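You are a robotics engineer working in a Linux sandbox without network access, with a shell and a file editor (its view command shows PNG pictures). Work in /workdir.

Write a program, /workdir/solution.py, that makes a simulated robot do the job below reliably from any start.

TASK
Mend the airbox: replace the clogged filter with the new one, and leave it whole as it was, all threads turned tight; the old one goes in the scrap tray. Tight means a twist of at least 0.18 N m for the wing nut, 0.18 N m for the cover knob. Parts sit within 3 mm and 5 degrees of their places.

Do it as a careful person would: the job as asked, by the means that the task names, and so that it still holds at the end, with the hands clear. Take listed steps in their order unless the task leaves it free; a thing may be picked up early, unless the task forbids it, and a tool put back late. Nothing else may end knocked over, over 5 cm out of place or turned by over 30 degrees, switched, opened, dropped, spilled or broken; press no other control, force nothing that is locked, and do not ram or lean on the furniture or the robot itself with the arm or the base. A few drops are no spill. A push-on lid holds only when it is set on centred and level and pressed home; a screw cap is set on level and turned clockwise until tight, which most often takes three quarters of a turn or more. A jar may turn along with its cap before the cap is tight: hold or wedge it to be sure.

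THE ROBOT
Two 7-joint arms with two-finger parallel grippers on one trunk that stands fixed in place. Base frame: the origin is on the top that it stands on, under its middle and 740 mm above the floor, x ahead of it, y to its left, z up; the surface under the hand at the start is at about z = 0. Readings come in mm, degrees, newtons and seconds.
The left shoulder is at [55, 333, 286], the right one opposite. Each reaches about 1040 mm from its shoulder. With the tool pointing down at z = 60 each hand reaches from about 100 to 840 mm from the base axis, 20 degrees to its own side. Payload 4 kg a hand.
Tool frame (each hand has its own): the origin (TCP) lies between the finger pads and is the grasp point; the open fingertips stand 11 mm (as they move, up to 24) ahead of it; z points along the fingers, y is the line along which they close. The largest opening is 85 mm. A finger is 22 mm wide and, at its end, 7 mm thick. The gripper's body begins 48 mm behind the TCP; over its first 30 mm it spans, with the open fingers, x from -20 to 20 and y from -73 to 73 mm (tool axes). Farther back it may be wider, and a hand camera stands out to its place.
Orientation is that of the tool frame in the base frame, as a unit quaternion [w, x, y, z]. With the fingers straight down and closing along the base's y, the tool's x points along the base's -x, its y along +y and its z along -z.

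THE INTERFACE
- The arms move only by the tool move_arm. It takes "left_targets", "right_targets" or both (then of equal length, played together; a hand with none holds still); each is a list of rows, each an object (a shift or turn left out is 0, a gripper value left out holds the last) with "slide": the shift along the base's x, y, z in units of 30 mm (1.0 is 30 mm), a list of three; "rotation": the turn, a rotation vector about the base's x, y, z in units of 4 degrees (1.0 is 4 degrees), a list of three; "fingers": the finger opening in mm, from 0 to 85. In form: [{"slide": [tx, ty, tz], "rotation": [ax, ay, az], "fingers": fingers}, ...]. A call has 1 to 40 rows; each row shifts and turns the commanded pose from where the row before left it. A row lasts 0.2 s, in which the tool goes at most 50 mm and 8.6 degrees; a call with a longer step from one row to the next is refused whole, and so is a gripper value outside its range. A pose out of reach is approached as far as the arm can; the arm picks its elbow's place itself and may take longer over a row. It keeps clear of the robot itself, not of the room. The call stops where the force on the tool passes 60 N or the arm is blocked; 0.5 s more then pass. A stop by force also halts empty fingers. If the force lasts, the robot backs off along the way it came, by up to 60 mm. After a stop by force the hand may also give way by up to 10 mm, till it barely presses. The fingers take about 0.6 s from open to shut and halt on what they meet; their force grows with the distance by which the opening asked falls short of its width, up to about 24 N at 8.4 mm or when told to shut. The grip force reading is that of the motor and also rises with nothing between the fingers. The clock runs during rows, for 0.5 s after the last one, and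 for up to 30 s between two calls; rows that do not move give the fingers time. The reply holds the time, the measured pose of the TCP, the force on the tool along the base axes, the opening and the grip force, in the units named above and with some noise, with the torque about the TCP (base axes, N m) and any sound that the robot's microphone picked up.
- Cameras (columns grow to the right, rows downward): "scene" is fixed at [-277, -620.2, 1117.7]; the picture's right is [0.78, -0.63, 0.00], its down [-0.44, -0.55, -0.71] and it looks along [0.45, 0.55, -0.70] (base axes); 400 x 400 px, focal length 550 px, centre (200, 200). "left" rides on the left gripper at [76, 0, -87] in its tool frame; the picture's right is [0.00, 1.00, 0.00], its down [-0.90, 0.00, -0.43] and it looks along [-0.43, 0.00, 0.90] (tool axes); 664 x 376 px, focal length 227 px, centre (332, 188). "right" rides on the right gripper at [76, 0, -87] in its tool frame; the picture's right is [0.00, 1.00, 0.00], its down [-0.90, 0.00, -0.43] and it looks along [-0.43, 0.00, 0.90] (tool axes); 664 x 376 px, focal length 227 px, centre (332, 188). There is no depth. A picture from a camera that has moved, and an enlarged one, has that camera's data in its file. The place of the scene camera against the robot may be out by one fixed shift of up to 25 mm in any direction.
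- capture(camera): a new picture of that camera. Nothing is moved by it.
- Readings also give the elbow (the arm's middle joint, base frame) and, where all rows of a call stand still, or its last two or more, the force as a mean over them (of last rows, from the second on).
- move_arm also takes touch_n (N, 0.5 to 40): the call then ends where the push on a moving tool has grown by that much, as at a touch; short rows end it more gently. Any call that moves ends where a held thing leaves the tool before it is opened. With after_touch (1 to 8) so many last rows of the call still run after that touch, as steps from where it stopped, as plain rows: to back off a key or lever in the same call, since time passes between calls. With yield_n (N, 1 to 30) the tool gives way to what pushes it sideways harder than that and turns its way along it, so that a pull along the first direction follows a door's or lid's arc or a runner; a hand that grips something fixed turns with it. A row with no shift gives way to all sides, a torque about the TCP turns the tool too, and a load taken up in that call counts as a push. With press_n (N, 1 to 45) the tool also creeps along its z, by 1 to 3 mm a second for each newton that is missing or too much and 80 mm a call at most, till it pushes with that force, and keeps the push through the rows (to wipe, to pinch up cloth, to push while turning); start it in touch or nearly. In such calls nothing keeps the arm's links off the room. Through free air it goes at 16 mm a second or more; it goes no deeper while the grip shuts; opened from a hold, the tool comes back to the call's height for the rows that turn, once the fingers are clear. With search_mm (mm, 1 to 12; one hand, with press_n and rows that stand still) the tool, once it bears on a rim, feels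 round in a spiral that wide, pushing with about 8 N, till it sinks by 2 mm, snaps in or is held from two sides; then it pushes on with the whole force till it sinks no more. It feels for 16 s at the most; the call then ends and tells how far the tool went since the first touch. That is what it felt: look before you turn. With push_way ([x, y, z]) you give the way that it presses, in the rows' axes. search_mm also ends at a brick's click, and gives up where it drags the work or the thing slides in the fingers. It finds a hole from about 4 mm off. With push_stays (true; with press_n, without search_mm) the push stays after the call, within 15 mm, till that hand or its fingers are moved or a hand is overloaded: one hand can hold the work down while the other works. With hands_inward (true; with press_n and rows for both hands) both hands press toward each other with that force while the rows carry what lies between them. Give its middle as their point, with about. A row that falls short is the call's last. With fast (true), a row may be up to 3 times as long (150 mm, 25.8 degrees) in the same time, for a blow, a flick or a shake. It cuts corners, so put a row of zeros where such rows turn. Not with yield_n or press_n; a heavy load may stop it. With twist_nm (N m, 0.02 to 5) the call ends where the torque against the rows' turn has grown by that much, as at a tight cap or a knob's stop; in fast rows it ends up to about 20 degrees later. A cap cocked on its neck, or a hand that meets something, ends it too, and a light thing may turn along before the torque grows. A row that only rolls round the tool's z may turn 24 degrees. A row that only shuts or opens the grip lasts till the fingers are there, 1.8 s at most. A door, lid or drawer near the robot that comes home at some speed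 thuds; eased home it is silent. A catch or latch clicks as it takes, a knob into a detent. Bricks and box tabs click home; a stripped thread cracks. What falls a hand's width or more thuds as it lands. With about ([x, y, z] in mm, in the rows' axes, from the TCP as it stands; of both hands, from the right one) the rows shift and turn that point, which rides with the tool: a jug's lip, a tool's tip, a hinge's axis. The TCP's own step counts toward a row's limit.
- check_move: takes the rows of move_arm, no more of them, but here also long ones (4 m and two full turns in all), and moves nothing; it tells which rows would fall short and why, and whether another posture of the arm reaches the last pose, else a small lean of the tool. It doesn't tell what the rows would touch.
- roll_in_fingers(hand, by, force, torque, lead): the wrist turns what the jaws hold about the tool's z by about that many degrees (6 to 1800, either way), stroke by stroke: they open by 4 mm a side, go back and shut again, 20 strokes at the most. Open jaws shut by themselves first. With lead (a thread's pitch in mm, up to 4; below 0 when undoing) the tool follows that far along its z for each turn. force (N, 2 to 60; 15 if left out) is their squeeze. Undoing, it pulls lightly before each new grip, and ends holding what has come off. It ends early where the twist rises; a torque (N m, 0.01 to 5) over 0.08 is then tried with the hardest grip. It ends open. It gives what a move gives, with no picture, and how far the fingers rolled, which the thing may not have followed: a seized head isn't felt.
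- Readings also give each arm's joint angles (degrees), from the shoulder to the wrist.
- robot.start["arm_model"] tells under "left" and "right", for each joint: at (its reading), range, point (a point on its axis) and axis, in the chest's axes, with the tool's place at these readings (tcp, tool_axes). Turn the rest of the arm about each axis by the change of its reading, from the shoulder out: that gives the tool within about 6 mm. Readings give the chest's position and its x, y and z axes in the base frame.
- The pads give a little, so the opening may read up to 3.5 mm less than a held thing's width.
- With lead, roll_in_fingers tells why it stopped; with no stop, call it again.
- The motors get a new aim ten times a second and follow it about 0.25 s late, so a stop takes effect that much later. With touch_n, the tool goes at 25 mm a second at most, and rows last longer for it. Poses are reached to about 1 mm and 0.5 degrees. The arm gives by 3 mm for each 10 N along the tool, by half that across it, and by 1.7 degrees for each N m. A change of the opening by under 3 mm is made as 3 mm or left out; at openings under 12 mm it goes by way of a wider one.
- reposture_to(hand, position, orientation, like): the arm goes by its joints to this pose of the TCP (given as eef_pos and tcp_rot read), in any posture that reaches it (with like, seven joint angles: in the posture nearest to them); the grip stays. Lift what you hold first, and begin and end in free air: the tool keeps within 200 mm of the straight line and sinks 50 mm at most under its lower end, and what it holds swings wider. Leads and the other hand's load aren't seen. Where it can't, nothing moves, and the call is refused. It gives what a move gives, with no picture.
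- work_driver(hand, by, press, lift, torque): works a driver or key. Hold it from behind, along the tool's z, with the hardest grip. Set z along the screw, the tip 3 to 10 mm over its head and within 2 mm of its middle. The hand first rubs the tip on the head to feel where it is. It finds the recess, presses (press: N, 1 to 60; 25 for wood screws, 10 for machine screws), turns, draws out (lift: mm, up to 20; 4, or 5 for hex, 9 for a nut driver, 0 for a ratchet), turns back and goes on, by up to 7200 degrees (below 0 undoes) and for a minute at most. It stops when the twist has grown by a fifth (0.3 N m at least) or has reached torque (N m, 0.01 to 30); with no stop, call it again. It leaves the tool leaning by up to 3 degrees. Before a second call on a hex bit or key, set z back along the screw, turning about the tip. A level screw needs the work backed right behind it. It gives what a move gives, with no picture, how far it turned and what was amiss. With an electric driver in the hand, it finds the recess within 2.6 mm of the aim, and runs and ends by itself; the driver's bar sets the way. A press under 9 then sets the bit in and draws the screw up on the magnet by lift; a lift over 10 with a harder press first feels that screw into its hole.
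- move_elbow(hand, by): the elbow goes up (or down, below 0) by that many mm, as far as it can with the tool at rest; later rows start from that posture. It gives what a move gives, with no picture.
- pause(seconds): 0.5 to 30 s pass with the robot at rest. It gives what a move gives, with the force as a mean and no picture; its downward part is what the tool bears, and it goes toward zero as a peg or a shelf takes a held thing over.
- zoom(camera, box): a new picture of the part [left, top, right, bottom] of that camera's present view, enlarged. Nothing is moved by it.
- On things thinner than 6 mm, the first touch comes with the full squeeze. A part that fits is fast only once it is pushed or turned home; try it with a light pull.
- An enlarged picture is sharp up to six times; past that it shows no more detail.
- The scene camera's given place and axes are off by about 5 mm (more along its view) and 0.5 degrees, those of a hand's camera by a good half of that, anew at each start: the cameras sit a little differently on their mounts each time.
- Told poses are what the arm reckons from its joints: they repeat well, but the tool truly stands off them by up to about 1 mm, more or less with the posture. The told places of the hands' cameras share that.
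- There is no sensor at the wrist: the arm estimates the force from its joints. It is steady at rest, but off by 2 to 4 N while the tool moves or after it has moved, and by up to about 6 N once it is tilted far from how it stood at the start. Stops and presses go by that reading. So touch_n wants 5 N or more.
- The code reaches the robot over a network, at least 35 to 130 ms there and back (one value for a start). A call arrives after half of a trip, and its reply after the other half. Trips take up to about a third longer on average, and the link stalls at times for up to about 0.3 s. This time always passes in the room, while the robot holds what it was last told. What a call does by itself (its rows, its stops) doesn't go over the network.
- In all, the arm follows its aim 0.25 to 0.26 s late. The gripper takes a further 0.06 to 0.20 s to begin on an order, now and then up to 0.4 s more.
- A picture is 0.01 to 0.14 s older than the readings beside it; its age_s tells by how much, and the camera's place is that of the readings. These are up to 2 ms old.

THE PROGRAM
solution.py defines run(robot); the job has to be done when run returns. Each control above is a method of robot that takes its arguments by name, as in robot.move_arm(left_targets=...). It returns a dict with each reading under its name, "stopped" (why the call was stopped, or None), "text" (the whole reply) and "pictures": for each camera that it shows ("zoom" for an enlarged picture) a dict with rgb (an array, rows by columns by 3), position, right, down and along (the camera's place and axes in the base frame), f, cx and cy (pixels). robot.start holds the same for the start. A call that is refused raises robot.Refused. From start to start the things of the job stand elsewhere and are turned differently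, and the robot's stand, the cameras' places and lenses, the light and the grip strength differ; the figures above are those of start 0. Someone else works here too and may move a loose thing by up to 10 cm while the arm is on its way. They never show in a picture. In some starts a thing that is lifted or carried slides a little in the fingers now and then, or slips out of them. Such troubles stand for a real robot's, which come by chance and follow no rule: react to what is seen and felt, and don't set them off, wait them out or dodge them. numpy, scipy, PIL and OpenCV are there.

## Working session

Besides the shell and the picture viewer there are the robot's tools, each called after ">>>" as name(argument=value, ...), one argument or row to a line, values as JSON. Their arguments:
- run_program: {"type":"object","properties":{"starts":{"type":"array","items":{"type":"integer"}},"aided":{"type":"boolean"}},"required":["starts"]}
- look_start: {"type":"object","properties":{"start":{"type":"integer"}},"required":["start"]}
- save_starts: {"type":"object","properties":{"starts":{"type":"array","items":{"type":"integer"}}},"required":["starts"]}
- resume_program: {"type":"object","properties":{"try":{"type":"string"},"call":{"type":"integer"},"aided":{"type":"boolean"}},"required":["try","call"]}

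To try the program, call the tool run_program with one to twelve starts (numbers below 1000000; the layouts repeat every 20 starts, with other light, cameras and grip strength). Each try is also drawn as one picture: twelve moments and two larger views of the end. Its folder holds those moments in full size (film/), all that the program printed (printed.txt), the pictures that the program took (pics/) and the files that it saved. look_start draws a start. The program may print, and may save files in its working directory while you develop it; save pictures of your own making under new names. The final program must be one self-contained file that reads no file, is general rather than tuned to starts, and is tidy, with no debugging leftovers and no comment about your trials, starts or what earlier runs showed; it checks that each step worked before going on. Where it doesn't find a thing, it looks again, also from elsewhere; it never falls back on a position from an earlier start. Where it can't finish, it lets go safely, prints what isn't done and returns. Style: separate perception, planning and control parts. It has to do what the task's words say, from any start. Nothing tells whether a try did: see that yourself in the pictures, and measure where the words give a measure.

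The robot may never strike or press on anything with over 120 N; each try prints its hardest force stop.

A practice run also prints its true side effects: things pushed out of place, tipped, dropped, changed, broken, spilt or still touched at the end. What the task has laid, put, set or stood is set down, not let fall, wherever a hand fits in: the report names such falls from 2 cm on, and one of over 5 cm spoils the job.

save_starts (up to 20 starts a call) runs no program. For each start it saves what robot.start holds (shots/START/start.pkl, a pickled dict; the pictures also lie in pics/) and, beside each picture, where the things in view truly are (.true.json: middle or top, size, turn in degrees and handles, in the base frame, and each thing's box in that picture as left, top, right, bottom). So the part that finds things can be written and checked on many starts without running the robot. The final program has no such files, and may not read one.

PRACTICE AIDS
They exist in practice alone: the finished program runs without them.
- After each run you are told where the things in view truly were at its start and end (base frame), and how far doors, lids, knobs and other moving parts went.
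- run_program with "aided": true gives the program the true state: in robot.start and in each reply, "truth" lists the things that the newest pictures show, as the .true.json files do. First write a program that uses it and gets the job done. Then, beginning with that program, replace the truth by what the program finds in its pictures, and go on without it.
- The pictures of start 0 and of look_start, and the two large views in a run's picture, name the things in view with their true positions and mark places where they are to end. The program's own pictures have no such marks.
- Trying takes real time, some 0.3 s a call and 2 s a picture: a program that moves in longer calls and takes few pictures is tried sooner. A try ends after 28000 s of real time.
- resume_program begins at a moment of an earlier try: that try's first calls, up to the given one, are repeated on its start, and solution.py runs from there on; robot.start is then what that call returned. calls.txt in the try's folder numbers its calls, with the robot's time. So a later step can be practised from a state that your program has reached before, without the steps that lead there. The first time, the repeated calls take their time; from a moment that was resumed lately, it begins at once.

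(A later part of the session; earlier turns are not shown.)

```bash
cd /workdir; cat src/d_view.py src/e_fit.py src/f_find.py
```

```text
# ======================================================================================
# Perception
# ======================================================================================

class View:
    """One picture of a hand camera, with the hand's state and the picture's gradients."""

    def __init__(self, picture, tool, opening, mount, grey):
        axes = np.column_stack([picture[key] for key in ("right", "down", "along")])
        self.told = Pose(picture["position"], Rotation.from_matrix(axes).as_matrix())
        self.camera = self.told @ mount
        self.tool, self.opening, self.grey = tool, opening, grey
        self.f = picture["f"]
        self.centre = np.array([picture["cx"], picture["cy"]]) - 0.5
        self.rgb = cv2.GaussianBlur(np.asarray(picture["rgb"], np.float32), (0, 0), 0.9)
        tone = 16 * np.sqrt(self.rgb + 10)
        self.slopes = [cv2.Sobel(tone, cv2.CV_32F, *order, scale=1 / 8) for order in ((1, 0), (0, 1))]
        self.steepness = np.sqrt((self.slopes[0] ** 2 + self.slopes[1] ** 2).mean(2))
        self.grain = max(0.25, np.percentile(self.steepness, 35))

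    def project(self, points, camera=None):
        local = (camera or self.camera).inverse()(points)
        return self.f * local[..., :2] / np.maximum(local[..., 2:], 1) + self.centre

    def onto(self, pixels, z):
        """Where the rays through these pixels meet the level z."""
        flat = (np.asarray(pixels, float) - self.centre) / self.f
        rays = np.concatenate([flat, np.ones_like(flat[..., :1])], -1) @ self.camera.R.T
        return self.camera.p + rays * (z - self.camera.p[2]) / np.minimum(rays[..., 2:], -1e-3)

    def scale(self, point):
        """Pixels to the millimetre at a point."""
        return self.f / max(20.0, (point - self.camera.p) @ self.camera.axis)

    def shows(self, pixels, margin=3):
        size = np.array(self.rgb.shape[1::-1])
        return ((pixels >= margin) & (pixels < size - 1 - margin)).all(-1)

    def sample(self, image, pixels):
        return cv2.remap(image, pixels.astype(np.float32), None, cv2.INTER_LINEAR,
                         borderMode=cv2.BORDER_CONSTANT)

    def table_pixels(self):
        """Pixels spread over the table's top in front of the robot."""
        pixels = self.project(np.mgrid[120:460:10, -400:400:10, 0:1].reshape(3, -1).T)
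        return np.round(pixels[self.shows(pixels)]).astype(int)

    def coloured(self, colour):
        """Mask of the pixels of this colour."""
        red, green, blue = np.moveaxis(np.log((self.rgb + 4) / (self.grey + 4)), 2, 0)
        mask = np.exp(green) > colour.light
        for value, (low, high) in ((red - green, colour.redness), (green - blue, colour.yellowness)):
            mask &= (low < value) & (value < high)
        return mask

    def behind_fingers(self, points):
        into_tool = self.tool.inverse()
        start, eye = into_tool(points), into_tool(self.camera.p)
        hidden = np.zeros(len(points), bool)
        for side in (-1, 1):
            box = np.array([[-12, side * (self.opening / 2 - 0.5), -60],
                            [12, side * (self.opening / 2 + 20), fingertip(self.opening) + 1]])
            cuts = (box[:, None] - start) / (eye - start + 1e-9)
            hidden |= np.maximum(cuts.min(0).max(1), 0) < cuts.max(0).min(1)
        return hidden

    def contour(self, shape, pose, others=()):
        """The model's visible edge points (in its frame), their pixels and their normals."""
        rows = shape.contour(pose.inverse()(self.camera.p))
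        points = pose(rows[:, :3])
        pixels = self.project(points)
        along = self.project(points + 0.1 * rows[:, 3:] @ pose.R.T) - pixels
        keep = self.shows(pixels) & ~self.behind_fingers(points)
        keep &= np.linalg.norm(along, axis=1) > 0.025 * self.scale(pose.p)
        for other, place in others:
            into = place.inverse()
            keep &= ~other.hides(into(points), into(self.camera.p))
        return rows[keep, :3], pixels[keep], unit(along[keep, ::-1] * [1, -1])

    def edges_near(self, pixels, normals, reach):
        """For each point the offset of the likeliest edge along its normal, and its merit."""
        offsets = np.arange(-np.ceil(reach) - 1, np.ceil(reach) + 2)
        spots = pixels[:, None] + offsets[:, None] * normals[:, None]
        gx, gy = (self.sample(slope, spots) for slope in self.slopes)
        nx, ny = normals[:, 0, None, None], normals[:, 1, None, None]
        across = np.sqrt(((gx * nx + gy * ny) ** 2).mean(2))
        along = np.sqrt(((gx * ny - gy * nx) ** 2).mean(2))
        before, here, after = across[:, :-2], across[:, 1:-1], across[:, 2:]
        clear = np.maximum(here - 1.8 * along[:, 1:-1] - 1.5 * self.grain, 0)
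        merit = clear / (clear + 2 * self.grain) * (here >= before) * (here > after)
        best = (merit * np.exp(-(offsets[1:-1] / reach) ** 2)).argmax(1)
        pick = np.arange(len(best)), best
        fraction = (after - before)[pick] / (2 * (2 * here - before - after)[pick].clip(1e-6))
        return offsets[1:-1][best] + fraction.clip(-0.5, 0.5), merit[pick]


COARSE_TO_FINE = (2.0, 1.3, 0.8, 0.5, 0.35, 0.35)


def align(arrange, give, reaches=COARSE_TO_FINE):
    """Pull models onto the edges in some pictures; gives the state and the share of edges met.

    arrange(state) lists (view, mount, shape, pose, others); `give` says how far each entry
    of the state is expected to stray from zero.
    """
    give = np.asarray(give, float)
    state, met = np.zeros(len(give)), 0.0
    for reach in reaches:
        nudged = [arrange(state + 0.01 * step) for step in np.eye(len(give))]
        slopes, gaps, merits = [], [], []
        for k, (view, mount, shape, pose, others) in enumerate(arrange(state)):
            view.camera = view.told @ mount
            points, pixels, normals = view.contour(shape, pose, others)
            if len(points) == 0:
                continue
            scale = view.scale(pose(shape.middle))
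            offsets, merit = view.edges_near(pixels, normals, max(1.5, reach * scale))
            moved = [view.project(terms[k][3](points), view.told @ terms[k][1]) for terms in nudged]
            slopes.append(((np.array(moved) - pixels) * normals).sum(2).T / (0.01 * scale))
            gaps.append(offsets / scale)
            merits.append(merit)
        if not gaps:
            return state, 0.0
        slopes, gaps, merits = np.vstack(slopes), np.concatenate(gaps), np.concatenate(merits)
        step = np.zeros(len(give))
        for spread in reach * np.array([1.0, 0.6, 0.4, 0.3]):
            weights = merits / (1 + ((gaps - slopes @ step) / spread) ** 2) / (1.2 * reach) ** 2
            normal = slopes.T @ (slopes * weights[:, None]) + np.diag(give ** -2.0)
            step = np.linalg.solve(normal, slopes.T @ (weights * gaps) - state / give ** 2)
        state += step
        met = np.mean(merits * np.exp(-((gaps - slopes @ step) / reach) ** 2))
    return state, met


def refine(views, shape, pose, give, others=(), reaches=COARSE_TO_FINE):
    """The pose near this one that fits best; `give` is for x, y, z and the turns about them."""
    mounts = [view.told.inverse() @ view.camera for view in views]

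    def arrange(state):
        moved = pose.moved(state[:3], state[3:])
        return [(view, mount, shape, moved, others) for view, mount in zip(views, mounts)]

    state, met = align(arrange, give, reaches)
    return pose.moved(state[:3], state[3:]), met


def edge_maps(view, tolerance):
    """For each of twelve directions, how clear an edge lies within so many pixels."""
    gx, gy = view.slopes
    xx, xy, yy = (gx * gx).mean(2), (gx * gy).mean(2), (gy * gy).mean(2)
    direction = np.degrees(np.arctan2(2 * xy, xx - yy)) / 2
    clear = np.maximum(view.steepness - 2.5 * view.grain, 0)
    clear = clear / (clear + 3 * view.grain)
    maps = [cv2.dilate(clear * np.clip(1.5 - np.abs(wrap(direction - angle, 180)) / 14, 0, 1), disc(tolerance))
            for angle in range(0, 180, 15)]
    return np.array([cv2.GaussianBlur(m.astype(np.float32), (0, 0), 0.4 + tolerance / 3) for m in maps])


def sweep(view, shape, poses, radius, others=()):
    """Slide each pose level within the radius; gives (score, best place) for each, best first."""
    scale = view.scale(poses[0].p)
    step = max(1.0, 1.5 / scale, radius / 25)
    maps = edge_maps(view, 0.55 * step * scale)
    grid = np.mgrid[-radius:radius + step:step, -radius:radius + step:step, 0:1].reshape(3, -1).T
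    grid = grid[np.linalg.norm(grid, axis=1) <= radius]
    found = []
    for pose in poses:
        points, _, normals = view.contour(shape, pose, others)
        if len(points) < 20:
            continue
        some = np.linspace(0, len(points) - 1, 160).astype(int)
        bins = np.round(np.arctan2(normals[some, 1], normals[some, 0]) * 12 / np.pi).astype(int) % 12
        pixels = np.round(view.project(pose(points[some]) + grid[:, None])).astype(int)
        shown = view.shows(pixels)
        pixels *= shown[..., None]
        scores = (maps[bins, pixels[..., 1], pixels[..., 0]] * shown).mean(1)
        found.append((scores.max(), pose.moved(grid[scores.argmax()])))
    return sorted(found, key=lambda item: -item[0])


LEAST_MERIT, SURE_MERIT = 0.3, 0.52


def spins(part, step):
    """The turns about its axis under which a part has to be looked for."""
    period = part.shape.period
    return np.arange(0, period, step) if period else [part.pose.spin if part.pose else 0.0]


def colour_share(view, part, pose):
    pixels = np.round(view.project(pose(part.shape.bulk))).astype(int)
    pixels = pixels[view.shows(pixels)]
    return view.coloured(part.colour)[pixels[:, 1], pixels[:, 0]].mean() if len(pixels) else 1.0


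def best_fit(view, part, poses, radius, others=(), tilt=0.01, floor=None):
    """Merit and pose of the best fit near one of these poses; it has to rest on the floor, if one is given."""
    give = [9, 9, 4, tilt, tilt, 6 if part.shape.period or 10 < poses[0].tilt < 170 else 0.01]
    fits = [(0.0, None)]
    for _, pose in sweep(view, part.shape, poses, radius, others)[:3]:
        pose, met = refine([view], part.shape, pose, give, others)
        met *= min(1.0, colour_share(view, part, pose) / part.colour.share)
        if floor is not None:
            met *= np.interp(part.shape.lowest(pose) - floor, [-10, -4, 6, 14], [0, 1, 1, 0])
        fits.append((met, pose))
    return likeliest(fits)


def recognise(view, part, poses, radius, others=(), tilt=0.01):
    """The part's pose, if the picture shows it near one of these poses."""
    merit, pose = best_fit(view, part, poses, radius, others, tilt)
    return pose if merit > LEAST_MERIT else None


def fit_resting(view, part, place, radius, others=()):
    """Merit and pose of the part standing or lying near this place, on its level."""
    shape = part.shape
    poses = [shape.resting(turn(UP * spin), place) for spin in spins(part, 6)]
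    fits = [best_fit(view, part, poses, radius, others, floor=place[2])]
    if fits[0][0] > SURE_MERIT and abs(fits[0][1].p[2] - place[2]) < 4:
        return fits[0]
    merit, pose = best_fit(view, part, poses, radius, others, 4, place[2])
    fits.append((merit - 0.04, pose))
    for tilt, roll in part.rests:
        poses = [shape.resting(turn(UP * way) @ turn([0, tilt, 0]) @ turn(UP * roll), place)
                 for way in (spins(part, 6) if tilt == 180 else range(0, 360, 10))]
        fits.append(best_fit(view, part, poses, radius, others, 4, place[2]))
    return likeliest(fits)


def on_level(view, part, pose, z, others=()):
    """Fit again with the part's height held at z, which makes its place more exact."""
    eye, middle = view.camera.p, pose(part.shape.middle)
    shift = (middle - eye) * (z - pose.p[2]) / (middle[2] - eye[2])
    give = [3, 3, 0.05, 0.01, 0.01, 4 if part.shape.period else 0.01]
    return refine([view], part.shape, pose.moved(shift), give, others, COARSE_TO_FINE[2:])[0]


def on_axis(view, part, pose, stud, others=()):
    """Fit again with the part held on the stud's axis, which makes its height more exact."""
    eye, middle = view.camera.p, pose(part.shape.middle)
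    ray = middle - eye
    z = pose.p[2] + ray[2] * ((stud - middle)[:2] @ ray[:2]) / (ray[:2] @ ray[:2])
    give = [0.03, 0.03, 3, 0.01, 0.01, 4]
    return refine([view], part.shape, upright(level(stud, z), pose.spin), give, others,
                  COARSE_TO_FINE[1:])[0]


def calibrate(views, cover, knob):
    """From several views of the shut airbox: the camera's mount, the cover's and knob's poses."""
    rows, offsets, turns = [], [], []
    for view in views:
        above = [(knob.shape, cover.pose.moved(UP * cover.shape.height))]
        pose = recognise(view, cover, [cover.pose], 18, above)
        if pose is None:
            return None
        rows.append(np.hstack([np.eye(3)[:, :2], -view.told.R]))
        offsets.append(pose.p - UP * cover.seat)
        tops = [upright(pose.p + UP * cover.shape.height, spin) for spin in spins(knob, 4)]
        turns.append(np.exp(2j * np.pi * sweep(view, knob.shape, tops, 2)[0][1].spin / knob.shape.period))
    guess = np.linalg.lstsq(np.vstack(rows), np.concatenate(offsets), rcond=None)[0]
    spin = np.angle(sum(turns)) * knob.shape.period / (2 * np.pi)

    def unpack(state):
        return (Pose(guess[2:] + state[:3], turn(state[3:6])),
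                upright(level(guess[:2] + state[6:8], cover.seat)),
                upright(level(guess[:2] + state[8:10], knob.seat), spin + state[10]))

    def arrange(state):
        mount, below, above = unpack(state)
        terms = []
        for view, stray in zip(views, state[11:].reshape(-1, 3)):
            terms.append((view, mount, cover.shape, below.moved(stray), [(knob.shape, above)]))
            terms.append((view, mount, knob.shape, above.moved(stray), ()))
        return terms

    state, met = align(arrange, [3] * 3 + [0.4] * 3 + [3] * 4 + [5] + [0.15] * 3 * len(views))
    return unpack(state) if met > LEAST_MERIT else None


def bare_table(view, seeds=None):
    """Mask of the table's top where nothing lies on it: the calm stretch that most seed pixels are in."""
    sharp = 2.2 + 1.5 * view.grain
    calm = cv2.erode(((view.steepness < sharp) & view.coloured(TABLE)).astype(np.uint8), disc(2))
    labels = ndimage.label(calm)[0]
    columns, rows = (view.table_pixels() if seeds is None else seeds).T
    votes = np.bincount(labels[rows, columns], minlength=2)
    bare = cv2.dilate((labels == 1 + votes[1:].argmax()).astype(np.uint8), disc(2)) > 0
    labels = ndimage.label(~bare)[0]
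    return ~np.isin(labels, labels[~bare & (view.steepness > 1.7 * sharp)])


def likely_places(view, part, z):
    """Places at height z where a wide picture shows a patch of the part's colour and size."""
    mask = ~bare_table(view) if part.colour is GREY else view.coloured(part.colour)
    mask = ndimage.binary_fill_holes(cv2.morphologyEx(mask.astype(np.uint8), cv2.MORPH_CLOSE, disc(2)))
    depth = cv2.GaussianBlur(cv2.distanceTransform(mask.astype(np.uint8), cv2.DIST_L2, 5), (0, 0), 1.5)
    rows, columns = np.nonzero((depth > 0.8) & (depth == ndimage.maximum_filter(depth, 11)))
    found = []
    for place, size in zip(view.onto(np.column_stack([columns, rows]), z), depth[rows, columns]):
        share = size / view.scale(place) / part.shape.bound
        if 0.15 < share < 1.6 and -90 < place[0] < 750 and abs(place[1]) < 700:
            found.append((abs(np.log(share / 0.7)), place))
    places = []
    for _, place in sorted(found, key=lambda item: item[0]):
        if all(apart(place, other) > 0.5 * part.shape.bound for other in places):
            places.append(place)
    return places


class TableMap:
    """How high things may stand on each cell of the table, carved from wide pictures."""

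    CELL, CORNER, SIZE, CEILING = 5.0, np.array([-100.0, -750.0]), (190, 300), 280

    def __init__(self, views):
        self.places = np.moveaxis(np.indices(self.SIZE), 0, -1) * self.CELL + self.CORNER
        self.heights = np.full(self.SIZE, self.CEILING, np.float32)
        self.strays = np.zeros(self.SIZE, bool)     # cells that something has come to lie on since
        for view in views:
            bare = bare_table(view).astype(np.float32)
            for z in range(0, self.CEILING, 10):
                points = np.dstack([self.places, np.full(self.SIZE, z)])
                free = view.sample(bare, view.project(points)) > 0.5
                self.heights[free] = np.minimum(self.heights[free], z)

    def around(self, place, radius):
        return np.linalg.norm(self.places - place[:2], axis=2) < radius

    def cells(self, points):
        index = np.round((points[..., :2] - self.CORNER) / self.CELL).astype(int)
        return tuple(np.moveaxis(np.clip(index, 0, np.array(self.SIZE) - 1), -1, 0))

    def outline_airbox(self, stud):
        """Put the airbox's true heights in the place of what the pictures leave standing there."""
        x, y = np.moveaxis(self.places - stud[:2], 2, 0)

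        def box(angle, start, end, half):
            c, s, _ = heading(angle)
            return (start < c * x + s * y) & (c * x + s * y < end) & (np.abs(c * y - s * x) < half)

        start, end, half, thickness = AIRBOX[0]
        angles = np.arange(0, 360, 3)
        filled = np.array([(self.heights[box(angle, start, end, half)] > 0).mean() for angle in angles])
        angle = bearing(sum(heading(a) for a in angles[filled > filled.max() - 0.02]))
        self.cap(box(angle, start - 30, end + 30, half + 30), thickness)
        for *extent, height in AIRBOX:
            self.heights[box(angle, *extent)] = height
        self.heights[self.around(stud, DISH_RADIUS)] = DISH_TOP

    def fill_hollows(self):
        """Close the gaps in tall things, where a plain side of theirs may have passed for the table."""
        tall = cv2.morphologyEx(self.heights * (self.heights > 150), cv2.MORPH_CLOSE, disc(60 / self.CELL))
        self.heights = np.maximum(self.heights, tall)

    def in_sight(self, eye, points, heights):
        """Which points the eye sees past things of these heights."""
        shown = np.ones(len(points), bool)
        for rise in range(6, 280, 6):
            ray = points + (eye - points) * np.minimum(rise / (eye[2] - points[:, 2:]), 1)
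            shown &= heights[self.cells(ray)] < ray[:, 2]
        return shown

    def cap(self, cells, height):
        """Take note that nothing but known parts stands higher than this on these cells."""
        self.heights[cells] = np.minimum(self.heights[cells], height)
        self.strays[cells] = False

    def notice(self, view, cells, known, load=()):
        """Mark those of the cells that a wide picture shows to be covered, past the known heights."""
        points = np.dstack([self.places, np.zeros(self.SIZE)])[cells]
        pixels = view.project(points)
        shown = view.shows(pixels) & (pixels[:, 1] < view.project(view.tool([16, 0, 26]))[1])
        shown &= (known[cells] == 0) & self.in_sight(view.camera.p, points, known)
        if len(load):
            hull = cv2.convexHull(view.project(load).astype(np.float32))
            shown &= np.array([cv2.pointPolygonTest(hull, tuple(pixel), True) < -12 for pixel in pixels])
        seeds = np.round(pixels[shown]).astype(int)
        self.strays[self.cells(points[shown])] = ~bare_table(view, seeds)[seeds[:, 1], seeds[:, 0]]
        labels = ndimage.label(self.strays)[0]
        self.strays &= np.bincount(labels.ravel())[labels] > 5


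def find_tray(views, table, tray):
    """The pose of that island of the map which has the tray's size and its pale floor."""
    solid = cv2.morphologyEx((table.heights > 0).astype(np.uint8), cv2.MORPH_OPEN, disc(6))
    labels, count = ndimage.label(solid)
    best, least = None, 35.0
    for label in range(1, count + 1):
        middle, sides, angle = cv2.minAreaRect(table.places[labels == label].astype(np.float32))
        pose = upright(level(middle, 0), angle + 90 * (sides[1] > sides[0]))
        misfit = np.abs(np.sort(sides)[::-1] - 2 * tray.shape.points[:, :2].max(0) - 15).max()
        if misfit < least and np.median([colour_share(view, tray, pose) for view in views]) > tray.colour.share:
            best, least = pose, misfit
    return best
```

```bash
cd /workdir; cat src/g_plan.py src/h_hand.py
```

```text
# ======================================================================================
# Planning
# ======================================================================================

HIGH = 420.0            # the TCP's height over everything on the table


class Reach:
    """What one arm reaches with its elbow up."""

    def __init__(self, model, chest):
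        points = np.array(model["point"], float)
        self.shoulder = points[1] + chest
        self.sense = np.sign(model["axis"][0][2])      # the two arms count their joints opposite ways
        self.upper = np.linalg.norm(points[3] - points[1])
        self.fore = np.linalg.norm(points[5] - points[3])
        self.hand = np.linalg.norm(model["tcp"] - points[5])

    def to_wrist(self, tool):
        return tool.p - self.hand * tool.axis - self.shoulder

    def easy_yaw(self, tool):
        """The tool's yaw at which the last joint is in the middle of its range."""
        return bearing(self.to_wrist(tool)) + 180

    def posture(self, tool):
        """The joint angles with the whole arm in one upright plane; None out of reach."""
        span = self.to_wrist(tool)
        length = np.linalg.norm(span)
        if not 275 < length < self.upper + self.fore - 35:
            return None
        rise = np.degrees(np.arcsin(span[2] / length))
        shoulder, wrist = (np.degrees(np.arccos((near ** 2 + length ** 2 - far ** 2) / (2 * near * length)))
                           for near, far in ((self.upper, self.fore), (self.fore, self.upper)))
        forearm = heading(bearing(span)) * np.cos(np.radians(rise - wrist)) + UP * np.sin(np.radians(rise - wrist))
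        bend = np.degrees(np.arccos(np.clip(forearm @ tool.axis, -1, 1)))
        twist = wrap(tool_yaw(tool) - self.easy_yaw(tool))
        return [self.sense * bearing(span), 90 - rise - shoulder, 0, shoulder + wrist, 0, bend, self.sense * twist]

    def strain(self, tool, twist=True):
        """Near 0 for an easy pose, more towards the joints' limits, infinite past them."""
        joints = self.posture(tool)
        if joints is None or joints[5] > 112:
            return np.inf
        stretch = np.linalg.norm(self.to_wrist(tool)) - 480
        return (stretch / 190) ** 6 + (joints[5] / 105) ** 8 + twist * (joints[6] / 130) ** 6


def gripper_points(opening):
    """Points on the underside of the gripper, in the tool frame."""
    tip, jaw = fingertip(opening), opening / 2
    slabs = [((-11, 11), (jaw, jaw + 9), tip), ((-11, 11), (jaw + 9, jaw + 22), tip - 16),
             ((-14, 14), (jaw + 22, min(73, jaw + 40)), -20), ((-20, 20), (0, 73), -48),
             ((-45, 45), (0, 50), -78), ((50, 100), (0, 35), -68), ((-80, 80), (0, 50), -160),
             ((-50, 50), (0, 50), -225), ((-50, 50), (0, 50), -290)]
    points = np.vstack([np.mgrid[x0:x1:(2 + (x1 - x0) // 14) * 1j, y0:y1:(2 + (y1 - y0) // 14) * 1j,
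                                 z:z:1j].reshape(3, -1).T for (x0, x1), (y0, y1), z in slabs])
    return np.vstack([points, points * [1, -1, 1]])


def grip_on(part, pose, yaw, lean=0.0):
    """The tool's pose for holding a part that stands, if need be a little askew."""
    axis = tool_pose(pose.p, yaw, lean).axis
    corner = part.bite * np.cos(np.radians(lean)) + 9 * abs(np.sin(np.radians(lean)))
    pinch = part.pinch + max(0.0, corner - max(part.bite, part.pinch - 2))
    askew = Pose(pose.p, pose.R @ turn(-UP * pose.spin))
    return askew @ tool_pose(UP * pinch - (fingertip(part.width) - part.bite) * axis, yaw, lean)


def standing_grips(part, pose, lean):
    """Cost and tool pose of the ways to hold a standing part with the jaws flat on it."""
    return [((lean / 25) ** 2, grip_on(part, pose, pose.spin + yaw, lean))
            for yaw in range(0, 360, part.shape.period or 15)]


def lying_grips(part):
    """Cost and tool pose of the ways to hold a lying part so that leaning the tool raises it."""
    along, width, most = part.waist
    pose, grips = part.pose, []
    waist = pose(UP * along)
    for way in [bearing(pose.axis)] if pose.tilt < 168 else pose.spin + np.arange(0, 360, 36):
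        for yaw, sign, leans in ((way, 1, (0, 10, 20, 35, 50, 60)), (way + 180, -1, (0, -10, -20, -30, -35))):
            for lean in leans:
                slant = np.radians(abs(lean))
                bite = min(9.0, (waist[2] - part.foot - 1.2 - 11 * np.sin(slant)) / np.cos(slant))
                tool = tool_pose(waist, yaw, lean)
                tool = tool.moved(-(fingertip(width) - bite) * tool.axis)
                if abs(lean) <= most and bite > -1 and tool(gripper_points(width))[:, 2].min() > part.foot:
                    left = max(0.0, pose.tilt - abs(lean) - (30 if sign > 0 else 62))
                    grips.append((left / 3 + (lean / 40) ** 2, tool))
    return grips


def stance(shape, hold, width):
    """The tool's pose that sets a held part down at the origin, as nearly upright as the gripper allows."""
    x, _, z = DOWN @ hold.axis
    needed = -np.degrees(np.arctan2(x, z))
    for lean in np.linspace(needed, 0, 1 + int(abs(needed) // 2.5)):
        R = tool_pose(UP, 0, lean).R @ hold.R
        tool = shape.resting(turn(UP * yaw_of(R)) if lean == needed else R, np.zeros(3)) @ hold.inverse()
        if -38 < lean < 75 and tool(gripper_points(width))[:, 2].min() > 0:
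            break
    return tool


def glide(start, goal, yaw_change, step, bow=0.0):
    """Poses from start to goal, at most a row apart; the yaw goes the way given, the path bows out leftwards."""
    leans = [turn(-UP * tool_yaw(pose)) @ pose.R for pose in (start, goal)]
    tipping, way = turn_vector(leans[1] @ leans[0].T), goal.p - start.p
    degrees = abs(yaw_change) + np.linalg.norm(tipping)
    count = int(np.ceil(max(np.hypot(np.linalg.norm(way), np.pi * bow) / step, degrees / 8, 1)))
    return [Pose(start.p + share * way + bow * np.sin(np.pi * share) * unit(np.cross(UP, way)),
                 turn(UP * (tool_yaw(start) + share * yaw_change)) @ turn(share * tipping) @ leans[0])
            for share in np.arange(1, count + 1) / count]


def at_least(pose, z):
    return Pose(level(pose.p, max(pose.p[2], z)), pose.R)


class Terrain:
    """What is in the way when one part is handled: the table's map and all other parts."""

    MARGINS = ((5, 60.0), (15, 4.0), (30, 1.0))     # mm, and the cost of coming nearer than that

    def __init__(self, table, stud, parts, strays):
        self.table, self.stud = table, stud
        heights = np.maximum(table.heights, np.float32(40 * strays) * table.strays)
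        heights[table.around(stud, 10)] = STUD_TOP
        for part in parts:
            points = part.pose(part.shape.points)
            corners = cv2.convexHull(np.column_stack(table.cells(points)[::-1]).astype(np.int32))
            cells = cv2.fillConvexPoly(np.zeros(table.SIZE, np.uint8), corners, 1) > 0
            heights[cells] = np.maximum(heights[cells], points[:, 2].max())
        self.heights = heights
        self.room = ndimage.distance_transform_edt(heights == 0) * table.CELL
        self.grown = [cv2.dilate(heights, disc(margin / table.CELL)) for margin, _ in self.MARGINS]

    def crowding(self, tool, opening):
        points = tool(gripper_points(opening))
        cells = self.table.cells(points)
        return sum(cost * ((grown[cells] > 0) & (points[:, 2] < grown[cells] + margin / 2)).any()
                   for grown, (margin, cost) in zip(self.grown, self.MARGINS))

    def route(self, reach, start, goal, yaw_change, points):
        """The best way for these points of the tool over and round everything: its cost, height and bow."""
        options = []
        for bow in (0, 40, -40, 90, -90, 150, -150):
            if abs(bow) > 0.6 * apart(start.p, goal.p):
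                break
            path = [start] + glide(start, goal, yaw_change, 12, bow)
            places = np.array([pose(points) for pose in path])
            depths = np.array([pose.p[2] for pose in path])[:, None] - places[..., 2]
            for grown, risk in ((self.grown[1], 0), (self.grown[0], 80), (self.heights, 160)):
                z = min((grown[self.table.cells(places)] + 10 + depths).max(), HIGH)
                z = max(z, min(start.p[2], goal.p[2]))
                flown = glide(at_least(start, z), at_least(goal, z), yaw_change, 60, bow)
                strain = min(100, max(reach.strain(pose, twist=False) for pose in [at_least(start, z)] + flown))
                options.append((z + risk + abs(bow) / 2 + 10 * strain, z, bow))
        return min(options)

    def best_grip(self, reach, grips, opening, yaw=None):
        """Cost and tool pose of the best of these grips, near this yaw if one is given."""
        options = [(np.inf, None)]
        for cost, tool in grips:
            cost += reach.strain(tool) + (0 if yaw is None else abs(wrap(tool_yaw(tool) - yaw)) / 200)
            if cost < np.inf:
                options.append((cost + self.crowding(tool, opening), tool))
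        return cheapest(options)

    def low_places(self, near):
        """Places, nearest first, that between them take in the low things a part may have landed on."""
        places = self.table.places[(self.table.heights > 0) & (self.table.heights < 10)]
        places, chosen = places[np.linalg.norm(places - near[:2], axis=1) < 200], []
        for place in places[np.argsort(np.linalg.norm(places - near[:2], axis=1))]:
            if all(apart(place, other) > 50 for other in chosen):
                chosen.append(level(place, 2))
        return chosen

    def free_spots(self, part, near):
        """Bare places to stand the part on, the handiest first."""
        places, room = self.table.places[::4, ::4].reshape(-1, 2), self.room[::4, ::4].ravel()
        to_stud = np.linalg.norm(places - self.stud[:2], axis=1)
        spare = room - part.shape.radius
        cost = (to_stud + np.linalg.norm(places - near[:2], axis=1)) / 2 + 4 * np.maximum(50 - spare, 0)
        usable = np.flatnonzero((spare > 22) & (to_stud > 85 + part.shape.radius) & (places[:, 0] > 170))
        return [level(places[k], 0) for k in usable[np.argsort(cost[usable])]]


# ======================================================================================
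# Control
# ======================================================================================

class Mishap(Exception):
    """A step went wrong; it may be tried again."""


class Hand:
    """One arm with its gripper and camera."""

    TOUCH = 6.0     # N

    def __init__(self, robot, side, readings):
        self.robot, self.side, self.readings = robot, side, readings
        self.reach = Reach(readings["arm_model"][side], np.array(readings["chest position"]))
        self.aim = self.pose            # the commanded pose
        self.mount = Pose()             # how its camera sits off the place that is told
        self.lens = None                # its camera's pose on the tool, focal length, centre and size
        self.grey = None                # the table's colour as its camera sees it
        self.load = None                # the part it holds,
        self.hold, self.span = None, 0  # that part's pose in the tool frame, and the jaws' width on it

    def reading(self, name):
        return np.array(self.readings[f"{self.side}_{name}"], float)

    @property
    def pose(self):
        return Pose(self.reading("eef_pos"), Rotation.from_quat(np.roll(self.reading("tcp_rot"), -1)).as_matrix())

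    @property
    def width(self):
        return float(self.reading("width"))

    @property
    def twist(self):
        return self.reading("moment")[2]

    @property
    def load_points(self):
        """The held part's points in the tool frame."""
        return self.hold(self.load.shape.points) if self.load else np.zeros((0, 3))

    def send(self, rows, **options):
        """Play the rows; tells why they were stopped, if they were."""
        reply = self.robot.move_arm(**{f"{self.side}_targets": rows}, **options)
        self.readings.update(reply)
        return reply["stopped"]

    def follow(self, path, fingers=None, linger=0, **options):
        """Go through these poses; tells whether a touch or twist that was asked for ended it."""
        for first in range(0, len(path), 36):
            poses = [self.aim] + path[first:first + 36]
            rows = [{"slide": ((b.p - a.p) / 30).tolist(), "rotation": (turn_vector(b.R @ a.R.T) / 4).tolist()}
                    for a, b in zip(poses, poses[1:])]
            if fingers is not None:
                rows[0]["fingers"] = float(fingers)
            stopped = self.send(rows + [{}] * linger, **options)
            felt = bool(stopped) and "asked" in stopped
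            self.aim = self.on_line(poses) if felt else self.pose if stopped else poses[-1]
            if self.load and self.width < self.span - 6:
                self.load.pose, self.load.lost = self.pose @ self.hold, True
                self.load = None
                raise Mishap("it slipped out of the fingers")
            if felt:
                return True
            if stopped:
                raise Mishap(stopped.split(";")[0])
        return False

    def on_line(self, poses):
        """The commanded pose after a touch: on the line of these poses, as far as the tool got."""
        way, here = unit(poses[-1].p - poses[0].p), self.pose
        turned = wrap(tool_yaw(here) - tool_yaw(poses[0])) * (not np.allclose(poses[0].R, poses[1].R, atol=0.01))
        return poses[0].moved(way * ((here.p - poses[0].p) @ way), UP * turned)

    def yaw_change(self, goal):
        """The roll to the goal, going the way that keeps the last joint within its range."""
        joint = self.reading("joint angles")[6] * self.reach.sense
        easy = [self.reach.easy_yaw(pose) for pose in (self.aim, goal)]
        now = joint + wrap(tool_yaw(self.aim) - easy[0] - joint)
        change = wrap(tool_yaw(goal) - tool_yaw(self.aim))
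        then = now + change - wrap(easy[1] - easy[0])
        return change - 360 * np.sign(then) * (abs(then) > 190)

    def move(self, goal, step=45, bow=0, **options):
        """Go to a pose through free air, and make sure of being there."""
        for _ in range(3):
            if self.follow(glide(self.aim, goal, self.yaw_change(goal), step, bow), **options):
                return True
            miss = self.pose.p - goal.p
            if np.linalg.norm(miss) < 2.5 and np.linalg.norm(turn_vector(self.pose.R @ goal.R.T)) < 1.5:
                self.aim = self.aim.moved(0.25 * miss)
                return False
            self.aim, bow = self.pose, 0
        raise Mishap(f"the {self.side} arm did not get where it was sent")

    def swing(self, goal):
        """Go to a pose by the joints, which also sets the elbow upright; for free air only."""
        self.readings.update(self.robot.reposture_to(
            hand=self.side, position=goal.p.tolist(), like=[float(a) for a in self.reach.posture(goal)],
            orientation=np.roll(Rotation.from_matrix(goal.R).as_quat(), 1).tolist()))
        self.aim = self.pose

    @property
    def is_contorted(self):
        return abs(self.reading("joint angles")[0] - self.reach.sense * bearing(self.reach.to_wrist(self.pose))) > 70

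    def rise(self, by, step=3, **options):
        """Shift straight up, or down, whatever the tool bears."""
        return self.follow(glide(self.aim, self.aim.moved(UP * by), 0, step), **options)

    def feel_down(self, z):
        """Lower the TCP to this height; tells whether it came to bear on something on the way."""
        while self.aim.p[2] > z + 0.1:
            if self.rise(z - self.aim.p[2], step=4, touch_n=self.TOUCH) or self.pose.p[2] > z + 1.2:
                before = self.pose.p[2]
                self.rise(-2.5)
                if before - self.pose.p[2] < 1.2:
                    self.rise(self.pose.p[2] - self.aim.p[2] - 0.5)
                    return True
        return False

    def helix(self, axis, angle, pitch, step):
        """Poses that turn the tool about an upright axis as a thread of this pitch does."""
        count = int(np.ceil(abs(angle) / step))
        arm = self.aim.p - level(axis, self.aim.p[2])
        return [self.aim.moved(turn(UP * a) @ arm - arm + UP * pitch * a / 360, UP * a)
                for a in angle * np.arange(1, count + 1) / count]

    def roll(self, angle, pitch=0.0, **options):
        """Turn an upright tool about its own axis; anticlockwise from above is positive."""
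        return self.follow(self.helix(self.aim.p, angle, pitch, 20), **options)

    def fingers(self, opening):
        self.send([{"fingers": float(opening)}, {}, {}])

    def close(self, part):
        self.fingers(0)
        if not -3 - 2 * part.lies < self.width - (part.waist[1] if part.lies else part.width) < 5:
            raise Mishap("the fingers did not close on it squarely")
        self.load, self.hold, self.span = part, self.pose.inverse() @ part.pose, self.width

    def release(self):
        part, self.load = self.load, None
        part.pose = self.pose @ self.hold
        self.fingers(min(85, max(part.opening, self.span + 16)))

    def look(self, point=None, half=None):
        """A picture: the whole view, or `half` mm to each side of a point, enlarged."""
        picture = self.robot.capture(camera=self.side)["pictures"][self.side] if point is None else \
            self.robot.zoom(camera=self.side, box=self.box_around(point, half))["pictures"]["zoom"]
        view = View(picture, self.pose, self.width, self.mount, self.grey)
        if point is None:
            self.lens = (self.pose.inverse() @ view.told, view.f, view.centre, view.rgb.shape[1::-1])
        if self.grey is None:
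            columns, rows = view.table_pixels().T
            view.grey = self.grey = np.median(view.rgb[rows, columns], axis=0)
        return view

    def box_around(self, point, half):
        seat, f, centre, size = self.lens
        x, y, depth = (self.pose @ seat @ self.mount).inverse()(point)
        radius = min(max(f * half * np.linalg.norm([x, y, depth]) / depth ** 2, 25), size[1] / 2)
        middle = np.clip(centre + f * np.array([x, y]) / depth, radius, np.array(size) - radius)
        return [int(edge) for edge in (*(middle - radius), *(middle + radius))]
```

```bash
cd /workdir; sed -n 1,330p src/i_job.py
```

```text
# ======================================================================================
# The job
# ======================================================================================

HOVER = 100.0           # how far over its place the hand first looks whether that is free
LOOK_RISE = 42.0        # how far over its grip the hand looks at a part
LEANS = (0, -15, 15, -25, 25, -35, 35)
STATIONS = (("left", (360, 380), 180, 10), ("right", (280, 0), 0, 15), ("right", (380, 40), 180, 10),
            ("right", (360, -260), 180, 10))
REST = {"left": tool_pose((280, 560, HIGH), 180), "right": tool_pose((360, -330, HIGH), 180)}
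ENOUGH_TWIST, AIMED_TWIST = 0.28, 0.5       # N m; the task asks for 0.18
TRIES = 6


class Job:
    def __init__(self, robot):
        readings = dict(robot.start)
        self.hands = {side: Hand(robot, side, readings) for side in ("right", "left")}
        self.worker = self.hands["right"]
        self.parts = make_parts()
        self.knob, self.cover, self.nut, self.retainer, self.old, self.new, self.tray = self.parts
        self.table, self.stud, self.surveys = None, None, 0
        self.steps = [("look over the table", self.survey, None), ("measure the airbox", self.measure, None)]
        self.steps += [(f"take off the {part.name}", self.take_off, part)
                       for part in (self.knob, self.cover, self.nut, self.retainer)]
        self.steps += [("put the clogged filter in the scrap tray", self.scrap, self.old)]
        self.steps += [(f"put on the {part.name}", self.put_on, part)
                       for part in (self.new, self.retainer, self.nut, self.cover, self.knob)]

    def run(self):
        while self.steps and self.persist(*self.steps[0]):
            self.steps.pop(0)
        self.let_go()
        print("Not done: " + "; ".join(step[0] for step in self.steps) if self.steps else "The airbox is mended.")

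    def persist(self, title, action, part):
        for _ in range(TRIES):
            try:
                action(*[part] if part else [])
                return True
            except (Mishap, self.worker.robot.Refused) as mishap:
                print(f"{title}: {mishap}")
                self.let_go(rest=False)
        return False

    def let_go(self, rest=True):
        """Set down whatever is held, and get the hands clear."""
        for hand in self.hands.values():
            for action in (self.unload, self.withdraw) + (self.rest,) * rest:
                try:
                    action(hand)
                except (Mishap, hand.robot.Refused) as mishap:
                    print(f"clearing the {hand.side} hand: {mishap}")

    def unload(self, hand):
        if hand.load and self.on_stud(hand.pose @ hand.hold):
            if hand.load.pitch and self.is_caught():
                return hand.release()
            self.lift_off_stud()
        if hand.load:
            self.park(hand)

    def withdraw(self, hand):
        if hand.load:
            hand.feel_down(0)
            hand.release()
        hand.fingers(min(85, max(hand.width + 8, 46)))
        hand.rise(max(0, 200 - hand.aim.p[2]), step=15)

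    # ---------------------------------------------------------------- getting about

    def known(self):
        return [part for part in self.parts if part.pose and not part.lost]

    def terrain(self, without=None, strays=True):
        return Terrain(self.table, self.stud, [p for p in self.known() if p is not without], strays)

    def fly(self, hand, goal):
        """Go to a pose high over the table."""
        hand.rise(max(0, HIGH - 50 - hand.aim.p[2]), step=45, fingers=85)
        hand.swing(goal)

    def rest(self, hand):
        if np.linalg.norm(hand.aim.p - REST[hand.side].p) > 10:
            self.fly(hand, REST[hand.side])

    def travel(self, hand, goal, opening=None):
        """Up, across and down to the goal, no higher than the things on the way call for."""
        for other in self.hands.values():
            if other is not hand:
                self.rest(other)
        if hand.is_contorted and not hand.load:
            self.fly(hand, tool_pose((330, hand.reach.shoulder[1] / 4, HIGH - 50), tool_yaw(goal)))
        terrain, step = self.terrain(hand.load), 22 if hand.load else 45
        _, z, bow = self.route(hand, terrain, goal, opening)
        if z > hand.aim.p[2]:
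            hand.rise(z - hand.aim.p[2], step)
        hand.move(at_least(goal, z), step, bow, fingers=opening)
        if z > goal.p[2] + 1 and terrain.crowding(goal, hand.width) < 50:
            hand.move(goal, step)
        elif z > goal.p[2] + 1 and hand.feel_down(goal.p[2]):
            raise Mishap("the hand met something on its way down")

    def route(self, hand, terrain, goal, opening=None):
        points = np.vstack([gripper_points(max(hand.width, opening or 0)), hand.load_points[::3]])
        return terrain.route(hand.reach, hand.aim, goal, hand.yaw_change(goal), points)

    def look_for_strays(self, hand):
        """Note what lies below the hand that was not there before."""
        known = self.terrain(hand.load, strays=False).grown[1]
        self.table.notice(hand.look(), self.table.around(hand.aim.p, 110), known, hand.pose(hand.load_points))

    def work_yaw(self):
        """The yaw from which the hand can turn half a turn clockwise on the stud."""
        return self.worker.reach.easy_yaw(tool_pose(self.stud, 0)) + 90

    # ---------------------------------------------------------------- finding things

    def survey(self):
        """Map the table from high up, from other places each time; find airbox, new filter and tray."""
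        views, shift = [], 45 * heading(140 * self.surveys) * (self.surveys > 0)
        self.surveys += 1
        for side, place, yaw, lean in STATIONS:
            hand = self.hands[side]
            self.fly(hand, tool_pose(level(place, HIGH) + shift, yaw, lean))
            views.append(hand.look())
            for part, z in ((self.cover, self.cover.seat), (self.new, 0)):
                part.pose = part.pose or self.spot(hand, views[-1], part, z)
            if hand is not self.worker:
                self.rest(hand)
        table = TableMap(views)
        self.tray.pose = find_tray(views, table, self.tray)
        missing = [part.name for part in (self.cover, self.new, self.tray) if part.pose is None]
        if missing:
            raise Mishap("found no " + " and no ".join(missing))
        if self.stud is None:
            self.stud = level(self.cover.middle, STUD_TOP)
            self.knob.pose = upright(level(self.stud, self.knob.seat))
        for part in self.known():
            if part.foot < 10:
                table.cap(table.around(part.middle, part.shape.radius + 20), TRAY_FLOOR * (part is self.tray))
        table.outline_airbox(self.stud)
        table.fill_hollows()
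        table.heights[table.around(np.zeros(3), 50)] = np.maximum(table.heights[table.around(np.zeros(3), 50)], 90)
        for hand in self.hands.values():
            table.heights[table.around(hand.reach.shoulder, 58)] = HIGH
        self.table = table

    def spot(self, hand, view, part, z):
        """Look more closely at what might be the part, standing at height z, in a wide picture."""
        shape = part.shape
        for place in likely_places(view, part, z + shape.middle[2])[:8]:
            pose = recognise(hand.look(place, 1.5 * shape.bound + 15), part, [upright(level(place, z))],
                             0.5 * shape.bound + 12)
            if pose:
                return Pose(level(pose.p, z), pose.R)
        return None

    def measure(self):
        """Look at the airbox from all sides, to learn the stud's place and the camera's."""
        hand, views = self.worker, []
        hand.mount = Pose()
        for turned, z in ((60, 290), (20, 195), (-70, 195), (-160, 195), (-220, 290), (-240, 195)):
            self.travel(hand, tool_pose(level(self.stud, z), self.work_yaw() + turned), 85)
            views.append(hand.look(level(self.stud, 115), 60))
        found = calibrate(views, self.cover, self.knob)
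        if found is None:
            self.cover.pose = self.stud = None
            self.survey()
            raise Mishap("the cover and its knob were not seen clearly")
        hand.mount, self.cover.pose, self.knob.pose = found
        self.stud = level(self.knob.pose.p, STUD_TOP)
        for part in (self.nut, self.retainer, self.old):
            part.pose = upright(level(self.stud, part.seat))

    def on_stud(self, pose):
        return apart(pose.p, self.stud) < 6 and pose.p[2] > 25 and pose.tilt < 35

    def screens(self, part, place):
        """The bodies that may hide some of the part if its middle is at this place."""
        return [(STUD_SHAPE, Pose(self.stud))] + [
            (other.shape, other.pose) for other in self.known()
            if other is not part and other.middle[2] > place[2] and apart(other.middle, place) < 90]

    def see_on_stud(self, part):
        """From where the hand is: whether the part sits on the stud, and how."""
        heights = np.linspace(part.seat, part.thread, 3) if part.pitch else [part.seat]
        poses = [upright(level(self.stud, z), spin) for z in heights for spin in spins(part, 6)]
        view = self.worker.look(level(self.stud, part.seat + part.shape.height * 0.7), part.shape.radius + 18)
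        others = self.screens(part, poses[0](part.shape.middle))
        pose = recognise(view, part, poses, 4, others)
        if pose and part.pitch and self.on_stud(pose):
            pose = on_axis(view, part, pose, self.stud, others)
        elif pose and abs(pose.p[2] - part.seat) < 2:
            pose = on_level(view, part, pose, part.seat, others)
        part.pose, part.lost = pose or part.pose, pose is None
        return not part.lost

    def see_resting(self, hand, part):
        """From where the hand is: whether the part rests about where it is thought to, and how."""
        place = level(part.middle, part.foot if part.foot > 25 else 1.0)
        view, others = hand.look(part.middle, part.shape.bound + 22), self.screens(part, part.middle)
        merit, pose = fit_resting(view, part, place, 18, others)
        part.lost = merit < LEAST_MERIT
        if part.lost:
            return False
        foot = part.shape.lowest(pose)
        floor = min((0.0, TRAY_FLOOR), key=lambda z: abs(z - foot))
        if hand is not self.worker:
            pose = pose.moved(UP * (np.round(place[2] - 1) - foot))
        elif abs(foot - floor) < 2:
            pose = on_level(view, part, pose, pose.p[2] + floor - foot, others)
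        part.pose = pose
        self.table.strays[self.table.around(part.middle, part.shape.bound + 10)] = False
        return True

    def see_in_hand(self, hand):
        """Measure how the part sits in the fingers; tells where that puts it."""
        part, tool = hand.load, hand.pose
        expected = tool @ hand.hold
        part.pose = expected
        turns = np.arange(-30, 31, 6) if part.shape.period else [0]
        view = hand.look(expected(part.shape.middle * 1.4), part.shape.radius + 20)
        others = [(STUD_SHAPE, Pose(self.stud))]
        pinch = Pose(expected(UP * part.pinch))
        for pivots in ((0,), (-8, 8, -16, 16), (-24, 24, -32, 32)):
            swung = [pinch.moved(0, tool.R[:, 1] * a) @ pinch.inverse() @ expected for a in pivots]
            poses = [pose.moved(-UP * drop, pose.axis * a) for pose in swung for drop in (0, 5, 10, 15) for a in turns]
            pose = recognise(view, part, poses, 4, others, tilt=3)
            if pose:
                break
        if pose is None:
            raise Mishap("it is not to be seen in the fingers")
        if np.linalg.norm(np.cross(pose.axis, expected.axis)) < 0.025 and abs(pose.p[2] - expected.p[2]) < 1.2:
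            straight = expected.moved(pose.p - expected.p, UP * wrap(pose.spin - expected.spin))
            pose = on_level(view, part, straight, expected.p[2], others)
        part.pose, hand.hold = pose, tool.inverse() @ pose
        return pose

    def inspect(self, part):
        """Go and look at the part from close above; tells whether it is where it was thought to be."""
        if self.on_stud(part.pose):
            above = max(STUD_TOP, part.seat + part.shape.height) + 32
            yaw = tool_yaw(self.worker.aim) if apart(self.worker.aim.p, self.stud) < 20 else self.work_yaw()
            self.travel(self.worker, tool_pose(level(self.stud, above), yaw), part.opening)
            return self.see_on_stud(part)
        hand, tool = self.choose_grip(part)
        self.travel(hand, tool.moved(UP * HOVER), part.gape)
        self.look_for_strays(hand)
        hand, tool = self.choose_grip(part)
        self.travel(hand, tool.moved(-LOOK_RISE * tool.axis), part.gape)
        return self.see_resting(hand, part)

    def locate(self, part):
        """Go and look at the part where it was last; if it is not there, search for it."""
        if (not part.lost or self.on_stud(part.pose)) and self.inspect(part):
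            return
        last = part.pose
        for hand, tool in self.lookouts(last.p):
            self.travel(hand, tool, 85)
            merit, pose = self.scan(hand, part, last.p)
            if merit > LEAST_MERIT:
                part.pose = pose
                self.table.strays[self.table.around(part.middle, part.shape.bound + 45)] = False
                if self.inspect(part):
                    return
                part.pose = last
        raise Mishap("it is nowhere to be seen")

    def lookouts(self, place):
        """Hands and poses to search from: first above the place, then over the whole table."""
        terrain = self.terrain()
        near = [(hand, tool) for hand in self.hands.values() for turned in (70, -110, -20)
                for tool in [tool_pose(level(place, 260), hand.reach.easy_yaw(tool_pose(place, 0)) + turned, 10)]
                if hand.reach.strain(tool) < 5 and terrain.crowding(tool, 85) < 50]
        return near[:3] + [(self.hands[side], tool_pose(level(spot, HIGH), yaw, lean))
                           for side, spot, yaw, lean in sorted(STATIONS, key=lambda station: apart(station[1], place))]

    def scan(self, hand, part, last):
        """Merit and pose of the likeliest sight of a lost part from where the hand is."""
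        shape, view, terrain = part.shape, hand.look(), self.terrain(strays=False)
        eye, middle = view.camera.p, min(shape.middle[2], shape.radius)
        patches = sorted(likely_places(view, part, middle), key=lambda place: apart(place, last))
        places = [(level(place, 1), 0.5 * shape.bound + 12) for place in patches
                  if self.table.in_sight(eye, level(place, shape.height + 12)[None], terrain.heights)[0]][:8]
        if apart(eye, last) < 150:
            deck = max([other.deck for other in self.known() if self.on_stud(other.pose)] + [DISH_TOP - 5])
            places += [(level(self.stud, deck), 40)] + [(place, 40) for place in terrain.low_places(last)[:10]]
        fits = [(0.0, None)]
        for place, radius in places:
            centre = place + UP * middle
            if view.shows(view.project(centre), 12) and not view.behind_fingers(centre[None])[0]:
                closer = hand.look(centre, shape.bound + radius + 4)
                fits.append(fit_resting(closer, part, place, radius, self.screens(part, centre)))
                if fits[-1][0] > SURE_MERIT - 0.07:
                    break
        return likeliest(fits)

    # ---------------------------------------------------------------- picking and placing

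    def choose_grip(self, part):
        """The hand and tool pose for a loose part: the worker's, along the part's axis, if it can."""
        terrain = self.terrain(part)
        first = lying_grips(part) if part.lies else standing_grips(part, part.pose, 0)
        cost, tool = terrain.best_grip(self.worker.reach, first, part.gape, self.work_yaw())
        if cost < 50:
            return self.worker, tool
        grips = first if part.lies else [grip for lean in LEANS for grip in standing_grips(part, part.pose, lean)]
        cost, tool, hand = cheapest((cost + 3 * (hand is not self.worker), tool, hand) for hand in self.hands.values()
                                  for cost, tool in [terrain.best_grip(hand.reach, grips, part.gape)])
        if tool is None:
            raise Mishap("it is out of reach")
        return hand, tool

    def grasp(self, hand, part, tool):
        """Come down on the part from above and shut the fingers on it."""
        if apart(hand.aim.p, tool.p) > 45 or np.linalg.norm(turn_vector(hand.aim.R @ tool.R.T)) > 20:
            self.travel(hand, tool.moved(UP * LOOK_RISE), part.gape)
        hand.move(Pose(level(tool.p, max(hand.aim.p[2], tool.p[2] + 5)), tool.R), fingers=part.gape)
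        if hand.feel_down(tool.p[2]) and hand.pose.p[2] > tool.p[2] + 2 * part.lies:
            raise Mishap("the fingers met something on their way down")
        hand.close(part)

    def lower_onto(self, hand, z):
        """Set the held part down on a surface at this height and let go of it."""
        shape = hand.load.shape
        hand.rise(min(0, z + 30 - shape.lowest(hand.aim @ hand.hold)), step=22)
        for _ in range(3):
```

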